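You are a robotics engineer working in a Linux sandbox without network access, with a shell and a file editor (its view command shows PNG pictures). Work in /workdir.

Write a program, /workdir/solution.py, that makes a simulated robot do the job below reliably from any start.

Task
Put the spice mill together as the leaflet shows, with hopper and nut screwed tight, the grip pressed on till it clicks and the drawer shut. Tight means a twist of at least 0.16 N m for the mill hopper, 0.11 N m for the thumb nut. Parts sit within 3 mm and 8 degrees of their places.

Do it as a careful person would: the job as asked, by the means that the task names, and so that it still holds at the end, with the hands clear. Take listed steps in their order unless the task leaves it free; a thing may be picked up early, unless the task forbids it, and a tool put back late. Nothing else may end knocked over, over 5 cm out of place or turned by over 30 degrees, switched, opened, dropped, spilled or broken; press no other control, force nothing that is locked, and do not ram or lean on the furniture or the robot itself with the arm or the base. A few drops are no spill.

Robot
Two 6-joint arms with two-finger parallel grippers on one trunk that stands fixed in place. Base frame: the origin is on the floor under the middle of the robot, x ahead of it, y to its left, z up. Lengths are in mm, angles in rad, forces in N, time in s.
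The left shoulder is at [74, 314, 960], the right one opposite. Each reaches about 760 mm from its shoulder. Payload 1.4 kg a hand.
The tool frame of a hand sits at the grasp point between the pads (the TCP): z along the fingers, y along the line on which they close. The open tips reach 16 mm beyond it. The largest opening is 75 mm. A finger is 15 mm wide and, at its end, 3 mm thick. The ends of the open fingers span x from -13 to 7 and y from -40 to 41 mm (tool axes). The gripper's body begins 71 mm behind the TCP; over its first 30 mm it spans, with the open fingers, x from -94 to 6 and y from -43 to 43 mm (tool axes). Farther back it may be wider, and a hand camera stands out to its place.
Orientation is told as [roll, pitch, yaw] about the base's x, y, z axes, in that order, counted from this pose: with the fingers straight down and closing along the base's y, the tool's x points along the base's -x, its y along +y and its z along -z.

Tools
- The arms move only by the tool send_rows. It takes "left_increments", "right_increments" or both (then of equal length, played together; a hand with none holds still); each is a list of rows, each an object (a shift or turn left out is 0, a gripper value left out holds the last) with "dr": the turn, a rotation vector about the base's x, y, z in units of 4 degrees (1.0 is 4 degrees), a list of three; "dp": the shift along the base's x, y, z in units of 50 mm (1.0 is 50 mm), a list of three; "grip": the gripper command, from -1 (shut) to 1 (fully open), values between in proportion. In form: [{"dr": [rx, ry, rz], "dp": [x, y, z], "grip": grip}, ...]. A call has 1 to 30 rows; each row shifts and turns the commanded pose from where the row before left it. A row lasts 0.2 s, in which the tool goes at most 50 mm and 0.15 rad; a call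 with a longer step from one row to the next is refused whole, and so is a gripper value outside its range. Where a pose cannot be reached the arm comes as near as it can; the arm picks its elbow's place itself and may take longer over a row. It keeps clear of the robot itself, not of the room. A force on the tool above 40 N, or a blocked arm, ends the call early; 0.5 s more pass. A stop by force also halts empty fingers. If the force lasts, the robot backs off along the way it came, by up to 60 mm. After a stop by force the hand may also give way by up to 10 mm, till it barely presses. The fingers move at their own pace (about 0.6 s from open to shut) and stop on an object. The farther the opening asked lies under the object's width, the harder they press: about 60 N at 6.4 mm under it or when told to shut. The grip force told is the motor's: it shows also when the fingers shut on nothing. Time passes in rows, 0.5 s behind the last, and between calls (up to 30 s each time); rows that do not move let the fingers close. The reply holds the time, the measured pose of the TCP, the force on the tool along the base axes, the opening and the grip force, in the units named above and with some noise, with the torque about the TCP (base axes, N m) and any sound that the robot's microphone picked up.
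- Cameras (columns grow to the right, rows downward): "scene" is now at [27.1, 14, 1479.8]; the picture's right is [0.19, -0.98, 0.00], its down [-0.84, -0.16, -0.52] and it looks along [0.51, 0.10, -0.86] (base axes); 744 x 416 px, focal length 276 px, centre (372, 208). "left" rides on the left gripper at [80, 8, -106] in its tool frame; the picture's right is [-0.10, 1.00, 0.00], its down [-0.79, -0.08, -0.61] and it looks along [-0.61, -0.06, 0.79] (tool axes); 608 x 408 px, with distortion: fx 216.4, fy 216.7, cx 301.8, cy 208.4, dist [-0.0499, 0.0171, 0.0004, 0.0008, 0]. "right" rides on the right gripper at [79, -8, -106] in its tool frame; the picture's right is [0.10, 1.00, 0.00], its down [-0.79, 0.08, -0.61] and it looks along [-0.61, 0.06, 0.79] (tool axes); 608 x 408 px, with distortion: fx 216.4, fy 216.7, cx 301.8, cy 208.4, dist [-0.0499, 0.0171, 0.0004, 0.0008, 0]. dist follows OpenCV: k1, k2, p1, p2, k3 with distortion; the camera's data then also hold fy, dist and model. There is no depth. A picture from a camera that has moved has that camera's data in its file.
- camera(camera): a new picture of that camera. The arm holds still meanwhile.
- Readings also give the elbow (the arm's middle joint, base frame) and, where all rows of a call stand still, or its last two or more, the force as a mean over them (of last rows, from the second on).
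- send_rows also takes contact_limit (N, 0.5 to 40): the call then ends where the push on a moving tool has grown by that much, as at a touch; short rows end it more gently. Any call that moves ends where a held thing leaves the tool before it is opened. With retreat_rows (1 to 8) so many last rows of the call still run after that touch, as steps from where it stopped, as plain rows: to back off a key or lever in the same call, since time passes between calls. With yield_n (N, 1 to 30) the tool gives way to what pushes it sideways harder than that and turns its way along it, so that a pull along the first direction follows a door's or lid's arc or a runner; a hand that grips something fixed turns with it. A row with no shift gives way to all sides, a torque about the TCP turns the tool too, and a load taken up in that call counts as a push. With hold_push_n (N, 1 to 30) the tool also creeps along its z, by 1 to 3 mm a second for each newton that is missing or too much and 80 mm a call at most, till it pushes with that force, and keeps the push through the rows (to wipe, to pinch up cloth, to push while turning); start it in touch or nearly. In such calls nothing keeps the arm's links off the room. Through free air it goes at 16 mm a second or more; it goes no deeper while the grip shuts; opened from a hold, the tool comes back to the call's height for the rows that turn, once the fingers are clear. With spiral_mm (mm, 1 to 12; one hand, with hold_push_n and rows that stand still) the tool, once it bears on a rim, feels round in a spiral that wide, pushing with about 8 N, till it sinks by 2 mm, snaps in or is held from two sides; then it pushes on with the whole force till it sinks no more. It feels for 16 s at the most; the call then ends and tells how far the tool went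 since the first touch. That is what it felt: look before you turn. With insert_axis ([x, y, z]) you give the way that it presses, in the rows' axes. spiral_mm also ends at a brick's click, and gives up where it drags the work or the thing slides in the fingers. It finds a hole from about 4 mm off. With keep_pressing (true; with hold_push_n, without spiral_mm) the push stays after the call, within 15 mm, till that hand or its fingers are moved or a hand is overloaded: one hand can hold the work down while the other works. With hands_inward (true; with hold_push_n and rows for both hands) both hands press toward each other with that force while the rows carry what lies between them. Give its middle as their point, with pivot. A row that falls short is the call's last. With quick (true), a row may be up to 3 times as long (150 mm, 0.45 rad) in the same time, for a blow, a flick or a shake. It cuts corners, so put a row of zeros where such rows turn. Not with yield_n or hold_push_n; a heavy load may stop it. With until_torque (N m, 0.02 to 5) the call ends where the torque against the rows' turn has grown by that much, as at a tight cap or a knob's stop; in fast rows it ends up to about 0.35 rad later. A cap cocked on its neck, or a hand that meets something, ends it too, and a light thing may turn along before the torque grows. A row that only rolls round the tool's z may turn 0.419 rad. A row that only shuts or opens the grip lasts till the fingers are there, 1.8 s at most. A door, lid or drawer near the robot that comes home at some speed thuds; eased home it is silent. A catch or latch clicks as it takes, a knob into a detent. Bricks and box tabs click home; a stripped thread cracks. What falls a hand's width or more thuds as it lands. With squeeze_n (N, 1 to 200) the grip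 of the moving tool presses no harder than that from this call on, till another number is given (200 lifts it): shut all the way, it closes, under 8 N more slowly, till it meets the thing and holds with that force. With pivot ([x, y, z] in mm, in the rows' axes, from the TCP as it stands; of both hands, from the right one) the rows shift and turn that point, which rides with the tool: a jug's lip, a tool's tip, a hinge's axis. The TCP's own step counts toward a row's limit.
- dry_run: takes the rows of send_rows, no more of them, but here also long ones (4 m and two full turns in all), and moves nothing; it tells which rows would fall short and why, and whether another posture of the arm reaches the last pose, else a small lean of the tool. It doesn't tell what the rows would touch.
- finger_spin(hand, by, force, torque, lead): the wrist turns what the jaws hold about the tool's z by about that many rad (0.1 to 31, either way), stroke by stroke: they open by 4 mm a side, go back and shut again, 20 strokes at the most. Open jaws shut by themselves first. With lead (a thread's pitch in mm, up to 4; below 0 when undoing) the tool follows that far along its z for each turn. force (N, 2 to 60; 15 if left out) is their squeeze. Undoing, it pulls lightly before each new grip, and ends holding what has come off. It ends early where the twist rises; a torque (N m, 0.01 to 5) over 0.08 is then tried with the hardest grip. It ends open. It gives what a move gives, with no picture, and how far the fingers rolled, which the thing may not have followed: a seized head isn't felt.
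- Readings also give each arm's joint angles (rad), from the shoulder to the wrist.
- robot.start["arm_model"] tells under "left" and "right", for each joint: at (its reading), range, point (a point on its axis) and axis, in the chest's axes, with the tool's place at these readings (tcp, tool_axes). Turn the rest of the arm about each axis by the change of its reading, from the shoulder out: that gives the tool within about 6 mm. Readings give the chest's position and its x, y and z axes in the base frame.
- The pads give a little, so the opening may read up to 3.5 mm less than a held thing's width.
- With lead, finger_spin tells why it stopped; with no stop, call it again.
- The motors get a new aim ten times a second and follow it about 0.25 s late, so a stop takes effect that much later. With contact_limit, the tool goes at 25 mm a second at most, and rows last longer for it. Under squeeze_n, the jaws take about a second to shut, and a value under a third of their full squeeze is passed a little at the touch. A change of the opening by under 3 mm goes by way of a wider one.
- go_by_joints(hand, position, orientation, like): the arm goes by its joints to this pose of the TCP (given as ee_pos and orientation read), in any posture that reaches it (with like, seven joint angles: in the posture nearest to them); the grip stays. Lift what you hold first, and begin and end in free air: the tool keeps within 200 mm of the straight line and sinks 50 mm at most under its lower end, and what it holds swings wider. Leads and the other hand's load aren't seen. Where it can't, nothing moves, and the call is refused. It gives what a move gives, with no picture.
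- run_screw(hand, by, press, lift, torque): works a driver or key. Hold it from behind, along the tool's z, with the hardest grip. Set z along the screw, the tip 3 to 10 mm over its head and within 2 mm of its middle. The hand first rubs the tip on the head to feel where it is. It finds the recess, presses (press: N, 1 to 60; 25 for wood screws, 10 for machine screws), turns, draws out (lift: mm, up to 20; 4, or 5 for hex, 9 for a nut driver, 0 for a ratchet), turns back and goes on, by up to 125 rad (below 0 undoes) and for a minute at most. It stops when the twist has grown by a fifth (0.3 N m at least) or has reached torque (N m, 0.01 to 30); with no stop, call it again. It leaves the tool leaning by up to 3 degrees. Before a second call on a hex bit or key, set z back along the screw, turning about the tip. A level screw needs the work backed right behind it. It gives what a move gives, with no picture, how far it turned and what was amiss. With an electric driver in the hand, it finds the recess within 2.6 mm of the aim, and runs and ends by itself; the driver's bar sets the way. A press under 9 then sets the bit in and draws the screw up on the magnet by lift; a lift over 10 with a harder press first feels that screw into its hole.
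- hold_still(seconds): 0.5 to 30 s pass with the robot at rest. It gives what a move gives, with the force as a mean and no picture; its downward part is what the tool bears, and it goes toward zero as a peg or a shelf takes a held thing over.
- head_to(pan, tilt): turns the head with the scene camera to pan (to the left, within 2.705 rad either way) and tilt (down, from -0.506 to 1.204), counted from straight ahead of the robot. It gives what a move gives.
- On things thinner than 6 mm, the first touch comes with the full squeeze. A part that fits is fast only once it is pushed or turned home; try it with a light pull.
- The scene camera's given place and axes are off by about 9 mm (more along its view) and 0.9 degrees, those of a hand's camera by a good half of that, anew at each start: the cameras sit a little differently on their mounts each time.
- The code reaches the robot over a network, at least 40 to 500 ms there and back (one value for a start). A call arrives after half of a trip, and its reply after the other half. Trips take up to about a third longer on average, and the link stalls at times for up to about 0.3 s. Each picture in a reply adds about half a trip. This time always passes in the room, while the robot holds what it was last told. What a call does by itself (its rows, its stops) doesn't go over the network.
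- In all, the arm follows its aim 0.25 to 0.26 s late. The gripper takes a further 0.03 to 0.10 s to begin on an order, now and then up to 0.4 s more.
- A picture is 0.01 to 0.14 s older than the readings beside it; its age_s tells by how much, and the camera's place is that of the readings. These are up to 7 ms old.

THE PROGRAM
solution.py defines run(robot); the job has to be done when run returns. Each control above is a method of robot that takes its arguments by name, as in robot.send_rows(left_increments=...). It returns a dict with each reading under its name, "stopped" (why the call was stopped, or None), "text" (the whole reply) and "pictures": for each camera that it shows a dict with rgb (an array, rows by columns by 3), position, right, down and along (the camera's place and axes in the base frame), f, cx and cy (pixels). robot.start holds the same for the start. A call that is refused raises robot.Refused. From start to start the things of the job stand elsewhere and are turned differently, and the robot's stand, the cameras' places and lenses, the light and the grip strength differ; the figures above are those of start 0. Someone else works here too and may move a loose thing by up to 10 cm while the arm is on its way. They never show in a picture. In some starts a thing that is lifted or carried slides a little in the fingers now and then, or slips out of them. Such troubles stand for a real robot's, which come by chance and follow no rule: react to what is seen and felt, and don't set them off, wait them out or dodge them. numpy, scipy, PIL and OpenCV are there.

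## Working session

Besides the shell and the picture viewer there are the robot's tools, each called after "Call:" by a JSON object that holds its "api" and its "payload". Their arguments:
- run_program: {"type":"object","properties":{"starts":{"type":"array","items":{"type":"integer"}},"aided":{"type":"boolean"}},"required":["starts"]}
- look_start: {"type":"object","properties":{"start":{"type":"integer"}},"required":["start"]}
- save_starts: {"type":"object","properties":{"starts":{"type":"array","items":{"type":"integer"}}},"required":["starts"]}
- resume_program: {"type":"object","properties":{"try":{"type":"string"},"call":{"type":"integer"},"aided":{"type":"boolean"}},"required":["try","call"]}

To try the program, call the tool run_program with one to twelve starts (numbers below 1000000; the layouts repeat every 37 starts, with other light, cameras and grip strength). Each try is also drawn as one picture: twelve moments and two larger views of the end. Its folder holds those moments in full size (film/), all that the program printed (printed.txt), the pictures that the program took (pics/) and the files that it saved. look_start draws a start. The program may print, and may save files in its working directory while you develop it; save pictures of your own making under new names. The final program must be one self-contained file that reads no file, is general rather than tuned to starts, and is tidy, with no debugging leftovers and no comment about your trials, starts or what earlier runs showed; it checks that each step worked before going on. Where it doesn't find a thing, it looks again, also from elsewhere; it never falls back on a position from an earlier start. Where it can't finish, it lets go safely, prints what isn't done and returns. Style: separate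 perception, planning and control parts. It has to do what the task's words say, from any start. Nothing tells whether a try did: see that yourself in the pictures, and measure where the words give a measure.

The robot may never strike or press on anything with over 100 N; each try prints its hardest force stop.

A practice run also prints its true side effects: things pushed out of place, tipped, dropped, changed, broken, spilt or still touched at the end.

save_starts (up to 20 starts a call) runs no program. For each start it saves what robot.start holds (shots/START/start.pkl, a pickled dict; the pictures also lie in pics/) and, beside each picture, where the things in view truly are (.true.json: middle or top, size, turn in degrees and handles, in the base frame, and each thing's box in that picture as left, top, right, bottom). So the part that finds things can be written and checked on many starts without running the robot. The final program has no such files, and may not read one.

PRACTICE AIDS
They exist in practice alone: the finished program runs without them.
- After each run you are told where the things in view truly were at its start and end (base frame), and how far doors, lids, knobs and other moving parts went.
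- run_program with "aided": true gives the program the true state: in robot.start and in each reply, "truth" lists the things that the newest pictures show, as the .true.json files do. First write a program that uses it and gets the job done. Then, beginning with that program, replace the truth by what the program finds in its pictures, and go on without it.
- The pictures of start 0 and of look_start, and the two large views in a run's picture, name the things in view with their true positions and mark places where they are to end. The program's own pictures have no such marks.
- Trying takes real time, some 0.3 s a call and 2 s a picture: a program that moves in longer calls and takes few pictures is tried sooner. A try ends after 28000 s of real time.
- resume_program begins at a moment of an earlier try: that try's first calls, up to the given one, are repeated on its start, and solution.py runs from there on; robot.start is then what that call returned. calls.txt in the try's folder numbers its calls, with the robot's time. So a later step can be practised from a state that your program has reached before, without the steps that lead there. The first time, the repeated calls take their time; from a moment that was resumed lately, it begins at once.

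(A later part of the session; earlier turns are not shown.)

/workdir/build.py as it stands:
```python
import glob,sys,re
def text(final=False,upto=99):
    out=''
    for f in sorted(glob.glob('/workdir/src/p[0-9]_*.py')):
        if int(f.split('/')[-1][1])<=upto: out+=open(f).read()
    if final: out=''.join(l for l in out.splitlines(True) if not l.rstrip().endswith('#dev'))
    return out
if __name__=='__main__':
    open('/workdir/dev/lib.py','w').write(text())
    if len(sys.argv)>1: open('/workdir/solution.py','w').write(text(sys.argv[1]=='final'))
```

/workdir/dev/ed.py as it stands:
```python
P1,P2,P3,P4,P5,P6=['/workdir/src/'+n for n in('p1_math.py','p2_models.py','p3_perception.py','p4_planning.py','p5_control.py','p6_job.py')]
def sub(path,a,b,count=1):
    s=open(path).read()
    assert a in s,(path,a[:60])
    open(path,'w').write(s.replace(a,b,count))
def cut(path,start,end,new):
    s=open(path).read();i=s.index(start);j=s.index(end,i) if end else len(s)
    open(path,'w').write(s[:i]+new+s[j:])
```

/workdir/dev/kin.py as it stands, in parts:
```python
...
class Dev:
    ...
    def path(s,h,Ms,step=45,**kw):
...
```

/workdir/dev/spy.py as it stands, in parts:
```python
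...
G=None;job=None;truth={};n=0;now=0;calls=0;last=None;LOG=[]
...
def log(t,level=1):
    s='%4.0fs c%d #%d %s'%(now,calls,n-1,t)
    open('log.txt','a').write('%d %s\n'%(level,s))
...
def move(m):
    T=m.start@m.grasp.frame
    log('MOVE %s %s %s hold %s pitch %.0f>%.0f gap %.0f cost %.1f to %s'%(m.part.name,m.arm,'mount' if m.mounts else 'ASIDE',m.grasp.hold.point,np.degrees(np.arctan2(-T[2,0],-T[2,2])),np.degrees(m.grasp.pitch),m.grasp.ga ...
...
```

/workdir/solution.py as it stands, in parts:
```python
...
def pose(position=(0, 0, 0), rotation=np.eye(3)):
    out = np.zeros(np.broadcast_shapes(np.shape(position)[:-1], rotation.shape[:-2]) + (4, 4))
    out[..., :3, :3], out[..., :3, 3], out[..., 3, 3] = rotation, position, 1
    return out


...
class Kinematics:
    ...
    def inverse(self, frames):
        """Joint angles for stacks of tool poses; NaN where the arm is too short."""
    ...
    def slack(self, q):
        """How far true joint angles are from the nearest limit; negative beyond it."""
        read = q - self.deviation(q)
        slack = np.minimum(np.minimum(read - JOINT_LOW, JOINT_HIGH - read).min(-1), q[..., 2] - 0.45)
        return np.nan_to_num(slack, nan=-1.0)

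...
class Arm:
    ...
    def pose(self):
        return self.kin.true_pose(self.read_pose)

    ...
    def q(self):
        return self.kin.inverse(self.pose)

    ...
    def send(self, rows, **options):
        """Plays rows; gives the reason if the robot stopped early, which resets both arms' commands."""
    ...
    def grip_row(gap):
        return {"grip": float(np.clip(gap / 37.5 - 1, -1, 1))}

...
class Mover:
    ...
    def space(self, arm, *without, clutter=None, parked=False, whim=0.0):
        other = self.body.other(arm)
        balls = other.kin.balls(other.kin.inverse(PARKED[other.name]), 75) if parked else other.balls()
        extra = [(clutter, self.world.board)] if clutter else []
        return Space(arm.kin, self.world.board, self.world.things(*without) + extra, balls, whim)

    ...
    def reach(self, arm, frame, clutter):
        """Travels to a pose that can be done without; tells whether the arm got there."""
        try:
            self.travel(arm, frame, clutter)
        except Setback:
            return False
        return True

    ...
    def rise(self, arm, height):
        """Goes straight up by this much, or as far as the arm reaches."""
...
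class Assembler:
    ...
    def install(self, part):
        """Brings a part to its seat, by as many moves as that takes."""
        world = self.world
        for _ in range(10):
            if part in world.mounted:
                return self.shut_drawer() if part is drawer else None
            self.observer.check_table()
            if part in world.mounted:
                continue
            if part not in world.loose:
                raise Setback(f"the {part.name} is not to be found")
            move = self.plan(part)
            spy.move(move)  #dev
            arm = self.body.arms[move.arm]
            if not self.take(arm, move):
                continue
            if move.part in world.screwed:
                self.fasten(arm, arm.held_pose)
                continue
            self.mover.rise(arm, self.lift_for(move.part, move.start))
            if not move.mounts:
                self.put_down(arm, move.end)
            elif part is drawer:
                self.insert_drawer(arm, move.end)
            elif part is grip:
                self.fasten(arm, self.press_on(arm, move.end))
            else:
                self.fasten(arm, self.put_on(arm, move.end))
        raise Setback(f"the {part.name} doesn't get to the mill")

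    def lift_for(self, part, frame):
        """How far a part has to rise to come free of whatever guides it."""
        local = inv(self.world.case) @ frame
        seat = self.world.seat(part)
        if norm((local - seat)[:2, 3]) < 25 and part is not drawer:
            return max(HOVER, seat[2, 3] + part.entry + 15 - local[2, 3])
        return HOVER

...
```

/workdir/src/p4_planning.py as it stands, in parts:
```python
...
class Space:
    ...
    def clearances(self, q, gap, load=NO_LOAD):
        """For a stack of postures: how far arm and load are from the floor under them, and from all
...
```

```bash
cd /workdir && cat src/p5_control.py
```

```text
# ======================================================================================
# Control
# ======================================================================================

SIDES = {"left": 1, "right": -1}
SHOULDER_PLACE = np.array([60, 300, 0])
SQUEEZE = 55


class Setback(Exception):
    """A step went wrong, and can be tried again after a new look."""


class Impasse(Exception):
    """The job can't be carried on."""


class Arm:
    """Moves one arm to true poses, making up for the sag and friction of its joints."""
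    FRICTION = np.radians([0.12, 0.27, 0.25, 0.22, 0.18, 0.2])
    MOST_SAG = np.radians([0.8, 1.5, 2.5, 1.6, 1.0, 1.0])
    MOST_LAG = 40.0
    STIFFNESS = np.array([80, 80, 80, 10, 10, 10])

    def __init__(self, body, name):
        self.body, self.name = body, name
        start = body.robot.start
        base = np.array(start["chest position"]) + SHOULDER_PLACE * [1, SIDES[name], 1]
        self.command = self.read_pose
        self.kin = Kinematics(base, inv(self.command) @ camera_frame(start["pictures"][name]))
        self.sag = self.bare_sag = self.trend = np.zeros(6)
        self.part = self.grasp = self.width = None

    def reading(self, key):
        return self.body.readings[f"{self.name}_{key}"]

    @property
    def read_pose(self):
        return pose(self.reading("ee_pos"),
                    Rotation.from_euler("xyz", self.reading("orientation")).as_matrix() @ DOWN)

    @property
    def pose(self):
        return self.kin.true_pose(self.read_pose)

    @property
    def q(self):
        return self.kin.inverse(self.pose)

    @property
    def aimed_q(self):
        return self.kin.inverse(self.kin.true_pose(self.command))

    @property
    def gap(self):
        return self.reading("finger_gap")

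    @property
    def twist(self):
        """The torque about the vertical that resists a clockwise turn."""
        return self.reading("torque")[2]

    @property
    def held_pose(self):
        return self.pose @ inv(self.grasp)

    def balls(self):
        return self.kin.balls(self.q, self.gap)

    def load(self):
        return NO_LOAD if self.part is None else apply(inv(self.grasp), self.part.shape.skin(15))

    def send(self, rows, **options):
        """Plays rows; gives the reason if the robot stopped early, which resets both arms' commands."""
        for first in range(0, len(rows), 30):
            reply = self.body.robot.send_rows(**{f"{self.name}_increments": rows[first:first + 30]},
                                              **options)
            self.body.take(reply)
            if reply["stopped"]:
                for arm in self.body.arms.values():
                    arm.command = arm.read_pose
                return reply["stopped"]
            if any("out of reach" in key for key in reply):
                wanted, self.command = self.command, self.kin.aim_for(self.kin.forward(self.q + self.sag))
                spy.log("FELL SHORT by %.1f" % norm((wanted - self.command)[:3, 3]))  #dev
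                return "it fell short" if norm((wanted - self.command)[:3, 3]) > 10 else None
        return None

    def rows_through(self, postures, pace):
        """The rows that take the command through a run of postures, at most `pace` mm in each."""
        rows, targets = [], [self.kin.aim_for(self.kin.forward(q)) for q in postures]
        if not np.isfinite(targets).all():
            raise Setback("a pose is out of reach")
        for q, target in zip(postures, targets):
            turns, step = q - self.aimed_q, step_between(self.command, target, self.command[:3, 3])
            self.trend = np.clip(self.trend + turns / self.FRICTION / 1.4, -1, 1)
            count = int(np.nanmax([norm(step[:3]) / pace, norm(step[3:]) / 0.145, norm(turns * JOINT_LEVERS) / 65])) + 1
            rows += [{"dp": (step[:3] / 50 / count).tolist(),
                      "dr": (np.degrees(step[3:]) / 4 / count).tolist()}] * count
            self.command = target
        return rows

    def follow(self, postures, pace=35, finish=(), most_lag=MOST_LAG, **options):
        """Commands a run of postures.  A stop that was not asked for is a setback."""
        stopped = self.send(self.rows_through(postures, pace) + list(finish), **options)
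        if stopped and "the held thing left" in stopped and not (self.part and self.name + " hand" in stopped):
            reached = norm((np.array(postures) - self.q) * JOINT_LEVERS, axis=1).argmin()
            return self.follow(postures[reached:], pace, finish, most_lag, **options)
        if self.part and self.gap < self.width / 2:
            name, self.part, self.sag = self.part.name, None, self.bare_sag
            raise Setback(f"the {name} slipped out of the fingers")
        if stopped and not ("until_torque" in options and "torque" in stopped):
            raise Setback(f"the {self.name} arm stopped: {stopped}")
        if norm((self.read_pose - self.command)[:3, 3]) > most_lag:
            self.follow([self.q])
            raise Setback(f"the {self.name} arm is held up")
        return stopped

    def swing_to(self, goal):
        """Moves all joints evenly to a posture."""
        start = self.aimed_q
        count = int(max(norm((goal - start) * JOINT_LEVERS) / 36, abs(goal - start).max() / 0.11)) + 1
        self.follow(np.linspace(start, goal, count + 1)[1:], 45)
        self.learn_sag()

    def learn_sag(self, gain=0.5):
        """Notes how far the joints trail their command; holds only while the tool is free."""
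        trailing = self.aimed_q - self.q - self.FRICTION * self.trend
        self.sag = np.clip(self.sag + gain * (trailing - self.sag), -self.MOST_SAG, self.MOST_SAG)

    def glide(self, *frames, pace=14, **options):
        """Takes the tool through poses on straight lines, leading each joint by its friction."""
        postures, here, way = [], self.q, self.trend
        for goal in self.kin.inverse(np.array(frames)):
            moving = abs(goal - here) * JOINT_LEVERS > 0.35
            here, way = goal, np.where(moving, np.sign(goal - here), way)
            postures.append(goal + self.sag + self.FRICTION * way)
        return self.follow(postures, pace, **options)

    def settle(self, frame, within=1.0):
        """Brings the tool onto a pose in free air; its height counts for less."""
        for _ in range(3):
            self.glide(frame)
            if norm((self.pose - frame)[:3, 3]) > 14:
                self.relax()
                raise Setback(f"something is in the {self.name} hand's way")
            self.learn_sag()
            if norm((self.pose - frame)[:3, 3] * [1, 1, 0.4]) < within:
                break

    def press(self, force):
        """Winds the soft joints up so that the tool pushes straight down on what it rests on."""
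        levers = self.pose[2, 3] - self.kin.forward(self.q + 1e-3 * np.eye(6))[:, 2, 3]
        self.follow([self.q + self.sag + force * levers / self.STIFFNESS], 8, most_lag=np.inf)

    def relax(self, *finish):
        """Stops pushing on whatever the tool touches."""
        self.follow([self.q + self.sag], finish=finish)

    @staticmethod
    def grip_row(gap):
        return {"grip": float(np.clip(gap / 37.5 - 1, -1, 1))}

    def open(self, gap):
        if abs(gap - self.gap) > 1.5:
            self.send([self.grip_row(gap)])

    def close_on(self, part, grasp, width):
        """Shuts the fingers on a part, and checks that they meet something of its width."""
        self.send([self.grip_row(0)], squeeze_n=SQUEEZE)
        if not width - 3.5 < self.gap < width + 2.5:
            raise Setback(f"the fingers shut to {self.gap} mm on the {part.name}")
        self.part, self.grasp, self.width, self.bare_sag = part, grasp, width, self.sag

    def release(self, spare=7.0):
        """Stops pressing on the held part, and opens the fingers this far off it."""
        self.part, self.sag = None, self.bare_sag
        self.relax({}, self.grip_row(self.width + 2 * spare))


class Screwing:
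    """Turns the part in a hand clockwise about an upright line, stroke by stroke.  The hand's
    angle counts from the pose `start`, and keeps between `low` and `high`.  `aside` is how far
    the part has been felt to lie toward one finger when the hand is a quarter turn round."""
    FAST, SLOW, PRESS, CLEARANCE, FEEL = 0.14, 0.05, 4.0, 1.5, 0.12

    def __init__(self, arm, start, centre, low, high, progress):
        self.arm, self.part, self.thread, self.progress = arm, arm.part, arm.part.thread, progress
        self.start, self.centre, self.low, self.high = start, centre, low, high
        self.angle, self.aside, self.before, self.on_ramp = 0.0, 0.0, progress[arm.part], False
        arm.sag = arm.bare_sag

    @property
    def turned(self):
        return self.progress[self.part]

    def poses(self, angles, press, turning=True):
        turned = self.turned + turning * (self.angle - angles)
        sunk = (np.minimum(turned, self.thread.angle) - min(self.before, self.thread.angle)) / self.thread.angle
        frames = revolved(self.start, angles, self.centre) @ pose(self.aside * np.sin(angles)[:, None] * Y)
        return shifted(frames, -(sunk * self.thread.length + press)[:, None] * Z)

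    def advance(self, angles, press, **options):
        stopped = self.arm.glide(*self.poses(np.array(angles), press), pace=40, **options)
        angle = angles[-1]
        if stopped:
            angle = rotvec(self.arm.pose @ inv(self.start))[2]
        self.progress[self.part] += self.angle - angle
        self.angle = angle
        return stopped

    def stroke(self):
        """Turns as far as the hand can, and feels its way where the twist rises; True once tight."""
        while self.angle > self.low + 0.02:
            if self.on_ramp:
                if self.tighten():
                    return True
                continue
            fast = self.thread.angle - 1.5 - self.turned
            end, pace = (max(self.low, self.angle - fast), self.FAST) if fast > 0.2 else (self.low, self.SLOW)
            angles = np.linspace(self.angle, end, int((self.angle - end) / pace) + 2)[1:]
            self.on_ramp = bool(self.advance(angles, self.PRESS, until_torque=self.FEEL))
            spy.log("  stroke %.2f h %.1f M %.2f %s" % (self.turned / 2 / np.pi, (self.arm.pose - self.start)[2, 3], self.arm.twist, "STOP" * self.on_ramp), 1 if self.on_ramp else 2)  #dev
        return False

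    def tighten(self):
        """Goes on in small steps for as long as the part resists; True once it is tight."""
        twists = []
        while self.on_ramp and self.angle > self.low + 0.02:
            self.advance([self.angle - self.thread.step], 2.0)
            twists.append(self.arm.twist)
            spy.log("  tighten %.2f lag %.1f" % (self.arm.twist, np.degrees(rotvec(self.arm.pose @ inv(revolved(self.start, self.angle, self.centre)))[2])), 2)  #dev
            if twists[-1] > self.thread.twist and (twists[-1] > 1.4 * self.thread.twist or self.holds_twist()):
                spy.log("TIGHT %.2f turns %s" % (self.turned / 2 / np.pi, twists))  #dev
                return True
            self.on_ramp = len(twists) < 3 or np.mean(twists[-3:]) > 0.075
        spy.log("  felt %s" % twists)  #dev
        return False

    def holds_twist(self):
        """A single reading is noisy, so a high one is checked by more of them."""
        twists = []
        for _ in range(2):
            self.arm.send([{}])
            twists.append(self.arm.twist)
        spy.log("  holds %s" % twists, 2)  #dev
        return np.mean(twists) > self.thread.twist - 0.02

    def take_back(self):
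        """Lets go, goes back to the start of a stroke, and takes hold again."""
        arm = self.arm
        arm.release(6.5)
        angles = np.linspace(self.angle, self.high, int((self.high - self.angle) / self.FAST) + 2)[1:]
        frames = self.poses(angles, -self.CLEARANCE, turning=False)
        arm.glide(*frames, pace=40)
        arm.learn_sag(0.3)
        if norm((arm.pose - frames[-1])[:2, 3]) > 4.5:
            arm.glide(frames[-1])
        for _ in range(2):
            too_low = (frames[-1] - arm.pose)[2, 3]
            if abs(too_low) > 2.5:
                arm.glide(shifted(arm.pose, too_low * Z))
                arm.learn_sag(0.3)
        self.angle = self.high
        before = (inv(frames[-1]) @ arm.pose)[1, 3]  #dev
        arm.close_on(self.part, arm.grasp, arm.width)
        felt = (inv(frames[-1]) @ arm.pose)[1, 3]
        self.aside = np.clip(self.aside + 0.6 * felt * np.sin(self.high), -6, 6)
        spy.log("  regrip %.1f > %.1f aside %.1f dz %.1f" % (before, felt, self.aside, (arm.pose - frames[-1])[2, 3]), 2)  #dev

    def run(self):
        """Tells whether the part got tight within a few turns more than its thread has.  Unless
        that is felt just where the thread ends, it has to be felt again with a new hold."""
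        felt = 0
        while self.turned < max(self.before, self.thread.angle) + 6 * np.pi:
            if self.stroke():
                felt, late = felt + 1, self.turned - self.thread.angle
                if felt > 2 * (late < -0.6) + (late > 0.6):
                    return True
            self.take_back()
        return False


class Body:
    """The robot: its arms, its cameras and its latest readings."""

    def __init__(self, robot):
        self.robot, self.readings, self.clicked = robot, robot.start, False
        self.arms = {name: Arm(self, name) for name in SIDES}
        self.calibration, self.whites = None, {}

    def take(self, reply):
        self.readings = reply
        self.clicked |= "snap" in str(reply.get("heard"))
        spy.reply(self, reply)  #dev

    def other(self, arm):
        return next(other for other in self.arms.values() if other is not arm)

    def turn_head(self, pan, tilt):
        self.take(self.robot.head_to(pan=pan, tilt=tilt))

    def look(self, camera):
        """A new picture, placed by the calibration and with the robot's own parts marked."""
        reply = self.robot.camera(camera=camera)
        spy.picture(self, camera, reply)  #dev
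        view = View(reply["pictures"][camera])
        return self.place(view, camera) if self.calibration else view

    def place(self, view, camera):
        view.frame, view.balls = self.calibration.camera(camera, view.given), np.zeros((0, 4))
        for name, arm in self.arms.items():
            if name == camera:
                view.own_hand = [(hand_shape(round(arm.gap)), inv(arm.kin.mount))]
            else:
                centres, radii = arm.balls()
                margin = np.clip(0.15 * norm(centres - arm.pose[:3, 3], axis=1), 6, 15)
                view.balls = np.vstack([view.balls, np.c_[apply(inv(view.frame), centres), radii + margin]])
        view.balance(self.calibration.places["board"], self.whites.get(camera))
        self.whites[camera] = view.white
        spy.view(self, camera, view)  #dev
        return view
```

```bash
cd /workdir && cat src/p2_models.py
```

```text
# ======================================================================================
# Models of the things and of the robot
# ======================================================================================

TABLE_TOP, BOARD_TOP = 740.0, 752.0
UNKNOWN, CREAM, SLATE, BLACK, REDWOOD, BEECH, BRASS, RED, IRON, STEEL = range(10)

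BOARD = Shape(box((-170, 170), (-320, 320), (-0.1, 0), CREAM))
SLAB = Shape(box((-170, 170), (-320, 320), (-40, 0), CREAM))
# Lowest and highest x and y of the part of the table that things can lie on, from the board.
TABLE = np.array([[-210.0, -475.0], [240.0, 560.0]])
BLOCK = Shape(box((-22.2, 22.2), (-22.2, 22.2), (0, 14), BEECH))
BLOCK_ON_BOARD, BLOCK_FLOOR = pose([90, 160, 0]), 6.0
LEAFLET = Shape(Hull([[x + 0.25 * z, y, z] for x in (200, 400) for y in (-250, 250)
                      for z in (-12, 280)], UNKNOWN))

# The case stands on its origin, under the mill's axis; the drawer goes in along its y.
CASE_TOP = Shape(box((-58, 58), (-58, 58), (66.5, 76.2), REDWOOD))
CASE = Shape(box((-69.6, 69.6), (-74.6, 64.6), (0.8, 12.1), BLACK),
             box((-52, -29.4), (-52, 52), (12.1, 66.5), REDWOOD),
             box((29.4, 52), (-52, 52), (12.1, 66.5), REDWOOD),
             box((-29.4, 29.4), (-52, 52), (52, 66.5), REDWOOD),
             box((-29.4, 29.4), (39, 52), (12.1, 52), REDWOOD),
             *CASE_TOP.solids,
             Lathe([(3.4, 76.2), (24.75, 76.2), (24.75, 88), (21.75, 88), (21.75, 76.5),
                    (3.4, 76.5)], BLACK))
DRAWER = Shape(box((-28.2, -24.2), (0, 88), (0, 38.5), BEECH),
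               box((24.2, 28.2), (0, 88), (0, 38.5), BEECH),
               box((-24.2, 24.2), (0, 4), (0, 38.5), BEECH),
               box((-24.2, 24.2), (84, 88), (0, 38.5), BEECH),
               box((-24.2, 24.2), (4, 84), (0, 4), BEECH),
               box((-29, 29), (-8, 0), (0, 44), REDWOOD),
               Lathe([(0, 0), (4, 0), (4, 8), (9, 11), (9, 17), (6, 21), (0, 21)], BRASS,
                     pose([0, -8, 22.6], about(0, np.pi / 2))))
RING = Shape(Lathe([(14.2, 0), (21, 0), (21, 24), (17.4, 24)], IRON))
SPINDLE = Shape(Lathe([(0, 0), (3, 0), (3, 8), (14, 8), (14, 11.8), (7.1, 27.7), (5.08, 27.7),
                       (5.08, 88.3), (3.7, 88.3), (3.7, 102), (2.9, 102), (2.9, 113), (0, 113)],
                      STEEL))
HOPPER = Shape(Lathe([(25, 0), (29, 0), (29, 50), (26, 50), (26, 31), (18, 25), (18, 11.5),
                      (25, 11.5)], BRASS))
COVER = Shape(Lathe([(5.5, 0), (25, 0), (25, 4), (29, 4), (29, 7.7), (10.65, 10.2), (10.65, 21),
                     (5.5, 21)], BLACK))
COLLAR = Shape(Lathe([(5.45, 0), (14.7, 0), (14.7, 10.8), (5.45, 10.8)], RED))
CRANK_REACH, CRANK_DROOP, CRANK_ARM = 70.0, 0.09, (35, 0, 5)
CRANK = Shape(Lathe([(4, 0), (11, 0), (11, 14), (4, 14)], BLACK),
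              box((9, 62), (-5.6, 5.6), (0.8, 9.3), BLACK),
              Lathe([(0, 0.3), (10, 0.3), (10, 10.2), (0, 10.2)], BLACK, pose(CRANK_REACH * X)),
              Lathe([(0, 10.2), (3.9, 10.2), (3.9, 27.5), (0, 27.5)], STEEL, pose(CRANK_REACH * X)))
NUT = Shape(Lathe([(3.5, 0), (12, 0), (12, 13.3), (9.2, 18.5), (0, 21.3), (0, 10), (3.5, 10)], BRASS))
GRIP = Shape(Lathe([(4, 0), (8.9, 0), (8.9, 20), (14, 24), (14, 34), (8.3, 39), (0, 39), (0, 18),
                    (4, 18)], BEECH))


@dataclass(eq=False)
class Hold:
    """A way to pinch a part: the point between the pads, and how far beyond the TCP it lies.  With
    `roll` it is for a part that lies on its side."""
    point: tuple
    width: float
    depth: float
    spins: tuple = (0.0,)
    cost: float = 0.0
    roll: float = 0.0


@dataclass(eq=False)
class Thread:
    """A right-hand thread, the twist (N m) that it is tightened to, and in what steps (rad)."""
    length: float
    lead: float
    twist: float
    step: float

    @property
    def angle(self):
        return 2 * np.pi * self.length / self.lead


@dataclass(eq=False)
class Part:
    """A loose part.  `seat` is its place in the case's frame, and from `entry` above that on it
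    is guided; let go of within `leeway` of it, it drops into place.  `rolls` are the turns about
    its x in which it can also lie.  `clear` is the score from which a find of it is believed."""
    name: str
    shape: Shape
    seat: np.ndarray
    entry: float
    holds: tuple
    rolls: tuple
    is_round: bool = True
    thread: Thread = None
    leeway: float = 2.8
    clear: float = 0.55


ALONG, ACROSS = (0.0, np.pi), (np.pi / 2, -np.pi / 2)
SIDE, HEAD = np.pi / 2, np.pi
drawer = Part("drawer", DRAWER, pose([0, -52, 12.3]), 80,
              (Hold((0, 10, 26), 56.4, 6, ACROSS), Hold((0, 28, 26), 56.4, 6, ACROSS, 0.3),
               Hold((0, 48, 26), 56.4, 6, ACROSS, 0.4), Hold((0, 72, 26), 56.4, 6, ACROSS, 1.0),
               Hold((0, -2, 38), 12, 11, ALONG, 2.0), Hold((0, 86, 30), 4, 8, ALONG, 2.5)),
              (-SIDE, HEAD), False)
ring = Part("ring burr", RING, pose(76.3 * Z), 12,
            (Hold((0, 0, 20), 42, 11), Hold((0, 0, 12), 42, 10, cost=0.8)), (SIDE, HEAD), leeway=6.5)
spindle = Part("spindle", SPINDLE, pose(68.3 * Z), 32,
               (Hold((0, 0, 70), 10.2, 4), Hold((0, 0, 50), 10.2, 10, cost=0.8)), (1.68,),
               leeway=4.5, clear=0.48)
hopper = Part("hopper", HOPPER, pose(77 * Z), 104, (Hold((0, 0, 38), 58, 4),), (SIDE, HEAD),
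              thread=Thread(5, 2.5, 0.36, 0.028))
cover = Part("cover", COVER, pose(122.5 * Z), 59,
             (Hold((0, 0, 18), 21.3, 11), Hold((0, 0, 6.5), 58, 11, cost=2.0)), (2.5,))
collar = Part("collar", COLLAR, pose(143.3 * Z), 38, (Hold((0, 0, 8), 29.4, 11),), (SIDE,), leeway=7)
crank = Part("crank", CRANK, pose(156.3 * Z), 25,
             (Hold((24, 0, 8), 11.2, 11, ALONG), Hold((42, 0, 8), 11.2, 11, ALONG, 0.4),
              Hold((0, 0, 9), 20.4, 11, tuple(np.radians([-157.5, -22.5, 22.5, 157.5])), 0.6),
              Hold((CRANK_REACH, 0, 20), 7.8, 11, ACROSS, 2.2), Hold(CRANK_ARM, 8.5, 11, ALONG, 0.3, SIDE)),
             (-SIDE, SIDE), False, leeway=4, clear=0.51)
nut = Part("thumb nut", NUT, pose(170 * Z), 12, (Hold((0, 0, 10), 23.2, 11),), (SIDE, HEAD),
           thread=Thread(6.35, 1.0, 0.23, 0.07))
grip = Part("grip", GRIP, pose([CRANK_REACH, 0, 164]), 20, (Hold((0, 0, 29), 28, 7),), (1.36, HEAD))
KNOB = tuple(Hold((0, -24, 22.6), 18, 11, tuple(np.add(ACROSS, skew)), 2 * abs(skew))
             for skew in (0, -0.3, 0.3))
PARTS = (drawer, ring, spindle, hopper, cover, collar, crank, nut, grip)

# A finger's outline at five heights: z, x of its front, x of its back, inner face, thickness.
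FINGER = [(16, 5.7, -4.3, 0, 3), (6, 5.7, -13.5, -0.2, 4.55), (-16, 7.9, -32.3, 0.8, 7.4),
          (-44, 6.3, -58.2, 2.7, 21.1), (-60, 6, -94, 2.7, 24)]
# Balls (x, y, z, radius) that cover one finger, from its inner face, and the rest of the hand.
FINGER_BALLS = np.array([
    (-2.5, 1.5, 14, 2), (4, 1.5, 14, 2), (-11, 2, 6, 2.5), (-4, 2, 6, 2.5), (3.5, 2, 6, 2.5),
    (-20, 3, -5, 3), (-8, 3, -5, 3), (4, 3, -5, 3), (-29, 4, -16, 4), (-12, 4, -16, 4),
    (4, 4, -16, 4), (-41, 6, -30, 5), (-20, 7, -30, 6), (0, 8, -30, 7), (-54, 7, -44, 6),
    (-28, 10, -44, 9), (-4, 12, -44, 11), (-86, 6, -60, 10), (-60, 10, -60, 12),
    (-32, 12, -60, 14), (-8, 14, -60, 14)])
HAND_BALLS = np.array(
    [(x, y, -92, 23) for x in (-72, -44, -16) for y in (-22, 22)]
    + [(-44, 0, -125, 42), (-44, 0, -166, 42), (25, 0, -125, 18), (55, 0, -128, 18)]
    + [(x, y, z, 16) for x, z in ((79, -121), (94, -109)) for y in (-15, 15)])


@functools.cache
def fingers(gap, levels=4, spare=0):
    """Both fingers in the tool frame, optionally grown by a spare margin."""
    solids = []
    for side in (-1, 1):
        outlines = [[(x, side * (gap / 2 + y), z + spare)
                     for x, y in ((front + spare, inner - spare), (back - spare, inner - spare),
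                                  (front + spare, thick + spare), (back - spare, 3 + spare))]
                    for z, front, back, inner, thick in FINGER[:levels]]
        solids += [Hull(a + b, BLACK) for a, b in zip(outlines, outlines[1:])]
    return Shape(*solids)


@functools.cache
def hand_shape(gap):
    """All that the hand may hide from its own camera."""
    return Shape(*fingers(gap, 5, 0.7).solids, box((-96, 8), (-55, 55), (-170, -58), BLACK))


def hand_balls(gap):
    finger = FINGER_BALLS + [0, gap / 2, 0, 0]
    return np.vstack([finger, finger * [1, -1, 1, 1], HAND_BALLS])


DOWN = np.diag([-1.0, 1, -1])
SHOULDER, UPPER_ARM, FOREARM, WRIST_LINK = 20.0, 264.0, np.array([245.0, 0, 60]), 74.0
WRIST_TO_TCP = np.array([44, 0, 166.27])
JOINT_LOW = np.array([-2.5, -1.536, 0.5, -1.536, -1.536, -2.059])
JOINT_HIGH = np.array([2.5, 2.059, 3.054, 1.536, 1.536, 2.059])
JOINT_LEVERS = np.array([450, 450, 350, 240, 170, 100])


def tool(position, yaw=0.0, pitch=0.0, roll=0.0):
    """Tool poses; with pitch the fingers lean from straight down toward the heading yaw."""
    return pose(position, about(2, yaw) @ about(1, -np.asarray(pitch)) @ about(0, roll) @ DOWN)


class Kinematics:
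    """One arm as it is read, and the errors by which it truly lies elsewhere."""

    # Spread of the errors: six joint offsets, the shoulder's sag, and a shift of the whole arm.
    SPREAD = np.array([0.012, 0.012, 0.015, 0.04, 0.035, 0.045, 0.007, 8, 8, 8])

    def __init__(self, given_base, given_mount):
        self.given_base, self.given_mount = given_base, given_mount
        self.mount, self.errors = given_mount, np.zeros(len(self.SPREAD))

    @property
    def base(self):
        return self.given_base + self.errors[7:]

    def chain(self, q):
        """Tool poses and the places of elbow and wrist motor, for stacks of joint angles."""
        pan, shoulder, elbow, bend, tilt, roll = np.moveaxis(q, -1, 0)
        plane = about(2, pan)
        at_elbow = self.base + plane @ X * SHOULDER + plane @ about(1, shoulder) @ Z * UPPER_ARM
        at_motor = at_elbow + plane @ about(1, shoulder + elbow - np.pi / 2) @ FOREARM
        link = plane @ about(1, shoulder + elbow + bend - np.pi)
        rotation = link @ about(0, tilt) @ about(2, roll) @ DOWN
        position = at_motor - link @ Z * WRIST_LINK + rotation @ WRIST_TO_TCP
        return pose(position, rotation), at_elbow, at_motor

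    def forward(self, q):
        return self.chain(q)[0]

    def inverse(self, frames):
        """Joint angles for stacks of tool poses; NaN where the arm is too short."""
        rotation = frames[..., :3, :3]
        wrist = frames[..., :3, 3] - rotation @ WRIST_TO_TCP - self.base
        pan = np.arctan2(wrist[..., 1], wrist[..., 0])
        rest = about(2, -pan) @ rotation @ DOWN
        lean = np.arctan2(rest[..., 0, 2], rest[..., 2, 2])
        tilt = -np.arcsin(np.clip(rest[..., 1, 2], -1, 1))
        roll = np.arctan2(rest[..., 1, 0], rest[..., 1, 1])
        out = np.hypot(wrist[..., 0], wrist[..., 1]) + WRIST_LINK * np.sin(lean) - SHOULDER
        up = wrist[..., 2] + WRIST_LINK * np.cos(lean)
        fore = norm(FOREARM)
        with np.errstate(invalid="ignore"):
            fold = np.arccos((out ** 2 + up ** 2 - UPPER_ARM ** 2 - fore ** 2) / (2 * UPPER_ARM * fore))
        shoulder = np.arctan2(out, up) - np.arctan2(fore * np.sin(fold), UPPER_ARM + fore * np.cos(fold))
        elbow = fold + np.arctan2(FOREARM[2], FOREARM[0])
        return np.stack([pan, shoulder, elbow, lean + np.pi - shoulder - elbow, tilt, roll], -1)

    def deviation(self, q):
        return self.errors[:6] + self.errors[6] * np.sin(q[..., 1:2]) * np.eye(6)[1]

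    def true_pose(self, read):
        q = self.inverse(shifted(read, self.errors[7:]))
        return self.forward(q + self.deviation(q))

    def aim_for(self, true):
        """The pose to command so that the tool truly comes to this one."""
        q = self.inverse(true)
        return shifted(self.forward(q - self.deviation(q)), -self.errors[7:])

    def slack(self, q):
        """How far true joint angles are from the nearest limit; negative beyond it."""
        read = q - self.deviation(q)
        slack = np.minimum(np.minimum(read - JOINT_LOW, JOINT_HIGH - read).min(-1), q[..., 2] - 0.45)
        return np.nan_to_num(slack, nan=-1.0)

    def balls(self, q, gap):
        """Centres and radii of the balls that cover hand and forearm."""
        frames, elbow, motor = self.chain(q)
        hand = hand_balls(gap)
        arm = np.stack([elbow + share * (motor - elbow) for share in (0, 0.3, 0.55, 0.8, 1)], -2)
        return np.concatenate([apply(frames, hand[:, :3]), arm], -2), np.r_[hand[:, 3], [48] * 5]
```

```bash
cd /workdir && python3 - <<'E'
import sys; sys.path.insert(0,'dev')
from ed import *
sub(P6,"""            self.mover.rise(arm, self.lift_for(move.part, move.start))
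            if not move.mounts:""","""            self.mover.rise(arm, self.lift_for(move.part, move.start))
            spy.tumble(self, arm)  #dev
            if not move.mounts:""")
E
cat >> dev/spy.py <<'E'
TUMBLES=['crank','crank','crank','crank','drawer','drawer','spindle','cover','hopper','grip','thumb nut','ring burr'];tumbled=False;victim2=0
def tumble(j,arm):
    global tumbled,victim2
    if victim2==0: victim2=TUMBLES[np.random.default_rng().integers(len(TUMBLES))];log('VICTIM %s'%victim2)
    if tumbled or arm.part.name!=victim2: return
    tumbled=True;P=arm.held_pose;mid=G['apply'](P,arm.part.shape.middle);rng=np.random.default_rng()
    from scipy.spatial.transform import Rotation as R
    axes=[P[:3,0] if victim2=='crank' else P[:3,1] if victim2=='drawer' else arm.pose[:3,1]]
    for ang in (1.35,1.1,0.9):
        for s in rng.permutation([-1,1]):
            for h in (45,70,100):
                M=G['pose'](np.r_[mid[:2],752+h],R.from_rotvec(axes[0]*ang*s).as_matrix())@G['pose'](-mid)
                F=M@arm.pose;q=arm.kin.inverse(F)
                if arm.kin.slack(q)<0.05: continue
                fl,fr=j.mover.space(arm).clearances(q[None],75)
                if not(fl[0]>10 and fr[0]>10) or G['apply'](M@P,arm.part.shape.corners)[:,2].min()<765: continue
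                if not j.mover.reach(arm,F,None): continue
                name=arm.part.name;j.observer.last_seen[arm.part]=arm.pose[:3,3]
                arm.send([arm.grip_row(75)]);log('INJECTED TUMBLE %s ang %.2f h %d'%(name,ang*s,h))
                arm.part,arm.sag=None,arm.bare_sag
                raise G['Setback']('injected tumble of the '+name)
    log('NO TUMBLE POSSIBLE')
E
python3 build.py dev && head -40 solution.py && grep -n "def clearances" -A22 src/p4_planning.py
```

```text
"""Assembles the spice mill in the order of its leaflet.

Lengths are in mm, angles in rad, poses are 4 x 4 matrices.  The file has these parts:
geometry, models, perception, planning, control and the job itself.
"""
import copy
import functools
import itertools
from dataclasses import dataclass, replace

import cv2
import numpy as np
from scipy import ndimage
from scipy.spatial import ConvexHull
from scipy.spatial.distance import cdist
from scipy.spatial.transform import Rotation
import sys; sys.path.insert(0, "/workdir/dev"); import spy; spy.G = globals()  #dev

# ======================================================================================
# Geometry
# ======================================================================================

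X, Y, Z = np.eye(3)
norm = np.linalg.norm


def unit(v):
    v = np.asarray(v, float)
    return v / np.maximum(norm(v, axis=-1, keepdims=True), 1e-12)


def rot(vector):
    """Rotation matrix of a rotation vector."""
    return cv2.Rodrigues(np.array(vector, float))[0]


def rotvec(matrix):
    return Rotation.from_matrix(matrix[:3, :3]).as_rotvec()


81:    def clearances(self, q, gap, load=NO_LOAD):
82-        """For a stack of postures: how far arm and load are from the floor under them, and from all
83-        else, which includes the board's edge.  Balls far from the fingertips count as larger, as
84-        their place is less sure."""
85-        centres, radii = self.kin.balls(q, gap)
86-        tips = self.kin.forward(q)
87-        radii = radii + 0.035 * np.clip(norm(centres[0] - tips[0, :3, 3], axis=1) - 40, 0, 200)
88-        centres = np.concatenate([apply(tips, load), centres], 1)
89-        radii = np.r_[np.zeros(len(load)), radii]
90-        points, sizes = centres.reshape(-1, 3), np.tile(radii, len(q))
91-
92-        def from_thing(shape, frame):
93-            gaps = shape.distance(apply(inv(frame), points), sizes + self.MARGIN) - sizes
94-            return gaps.reshape(len(q), -1)
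95-
96-        from_stand = from_thing(STAND, np.eye(4))[:, :-5]
97-        from_stand[:, -len(HAND_BALLS):] += self.STAND_RELIEF
98-        free = from_stand.min(1)
99-        for thing in self.things:
100-            free = np.minimum(free, from_thing(*thing).min(1))
101-        others, other_radii = self.other_arm
102-        near = norm(tips[:, None, :3, 3] - others, axis=2).min(1) < 380
103-        if near.any():
```

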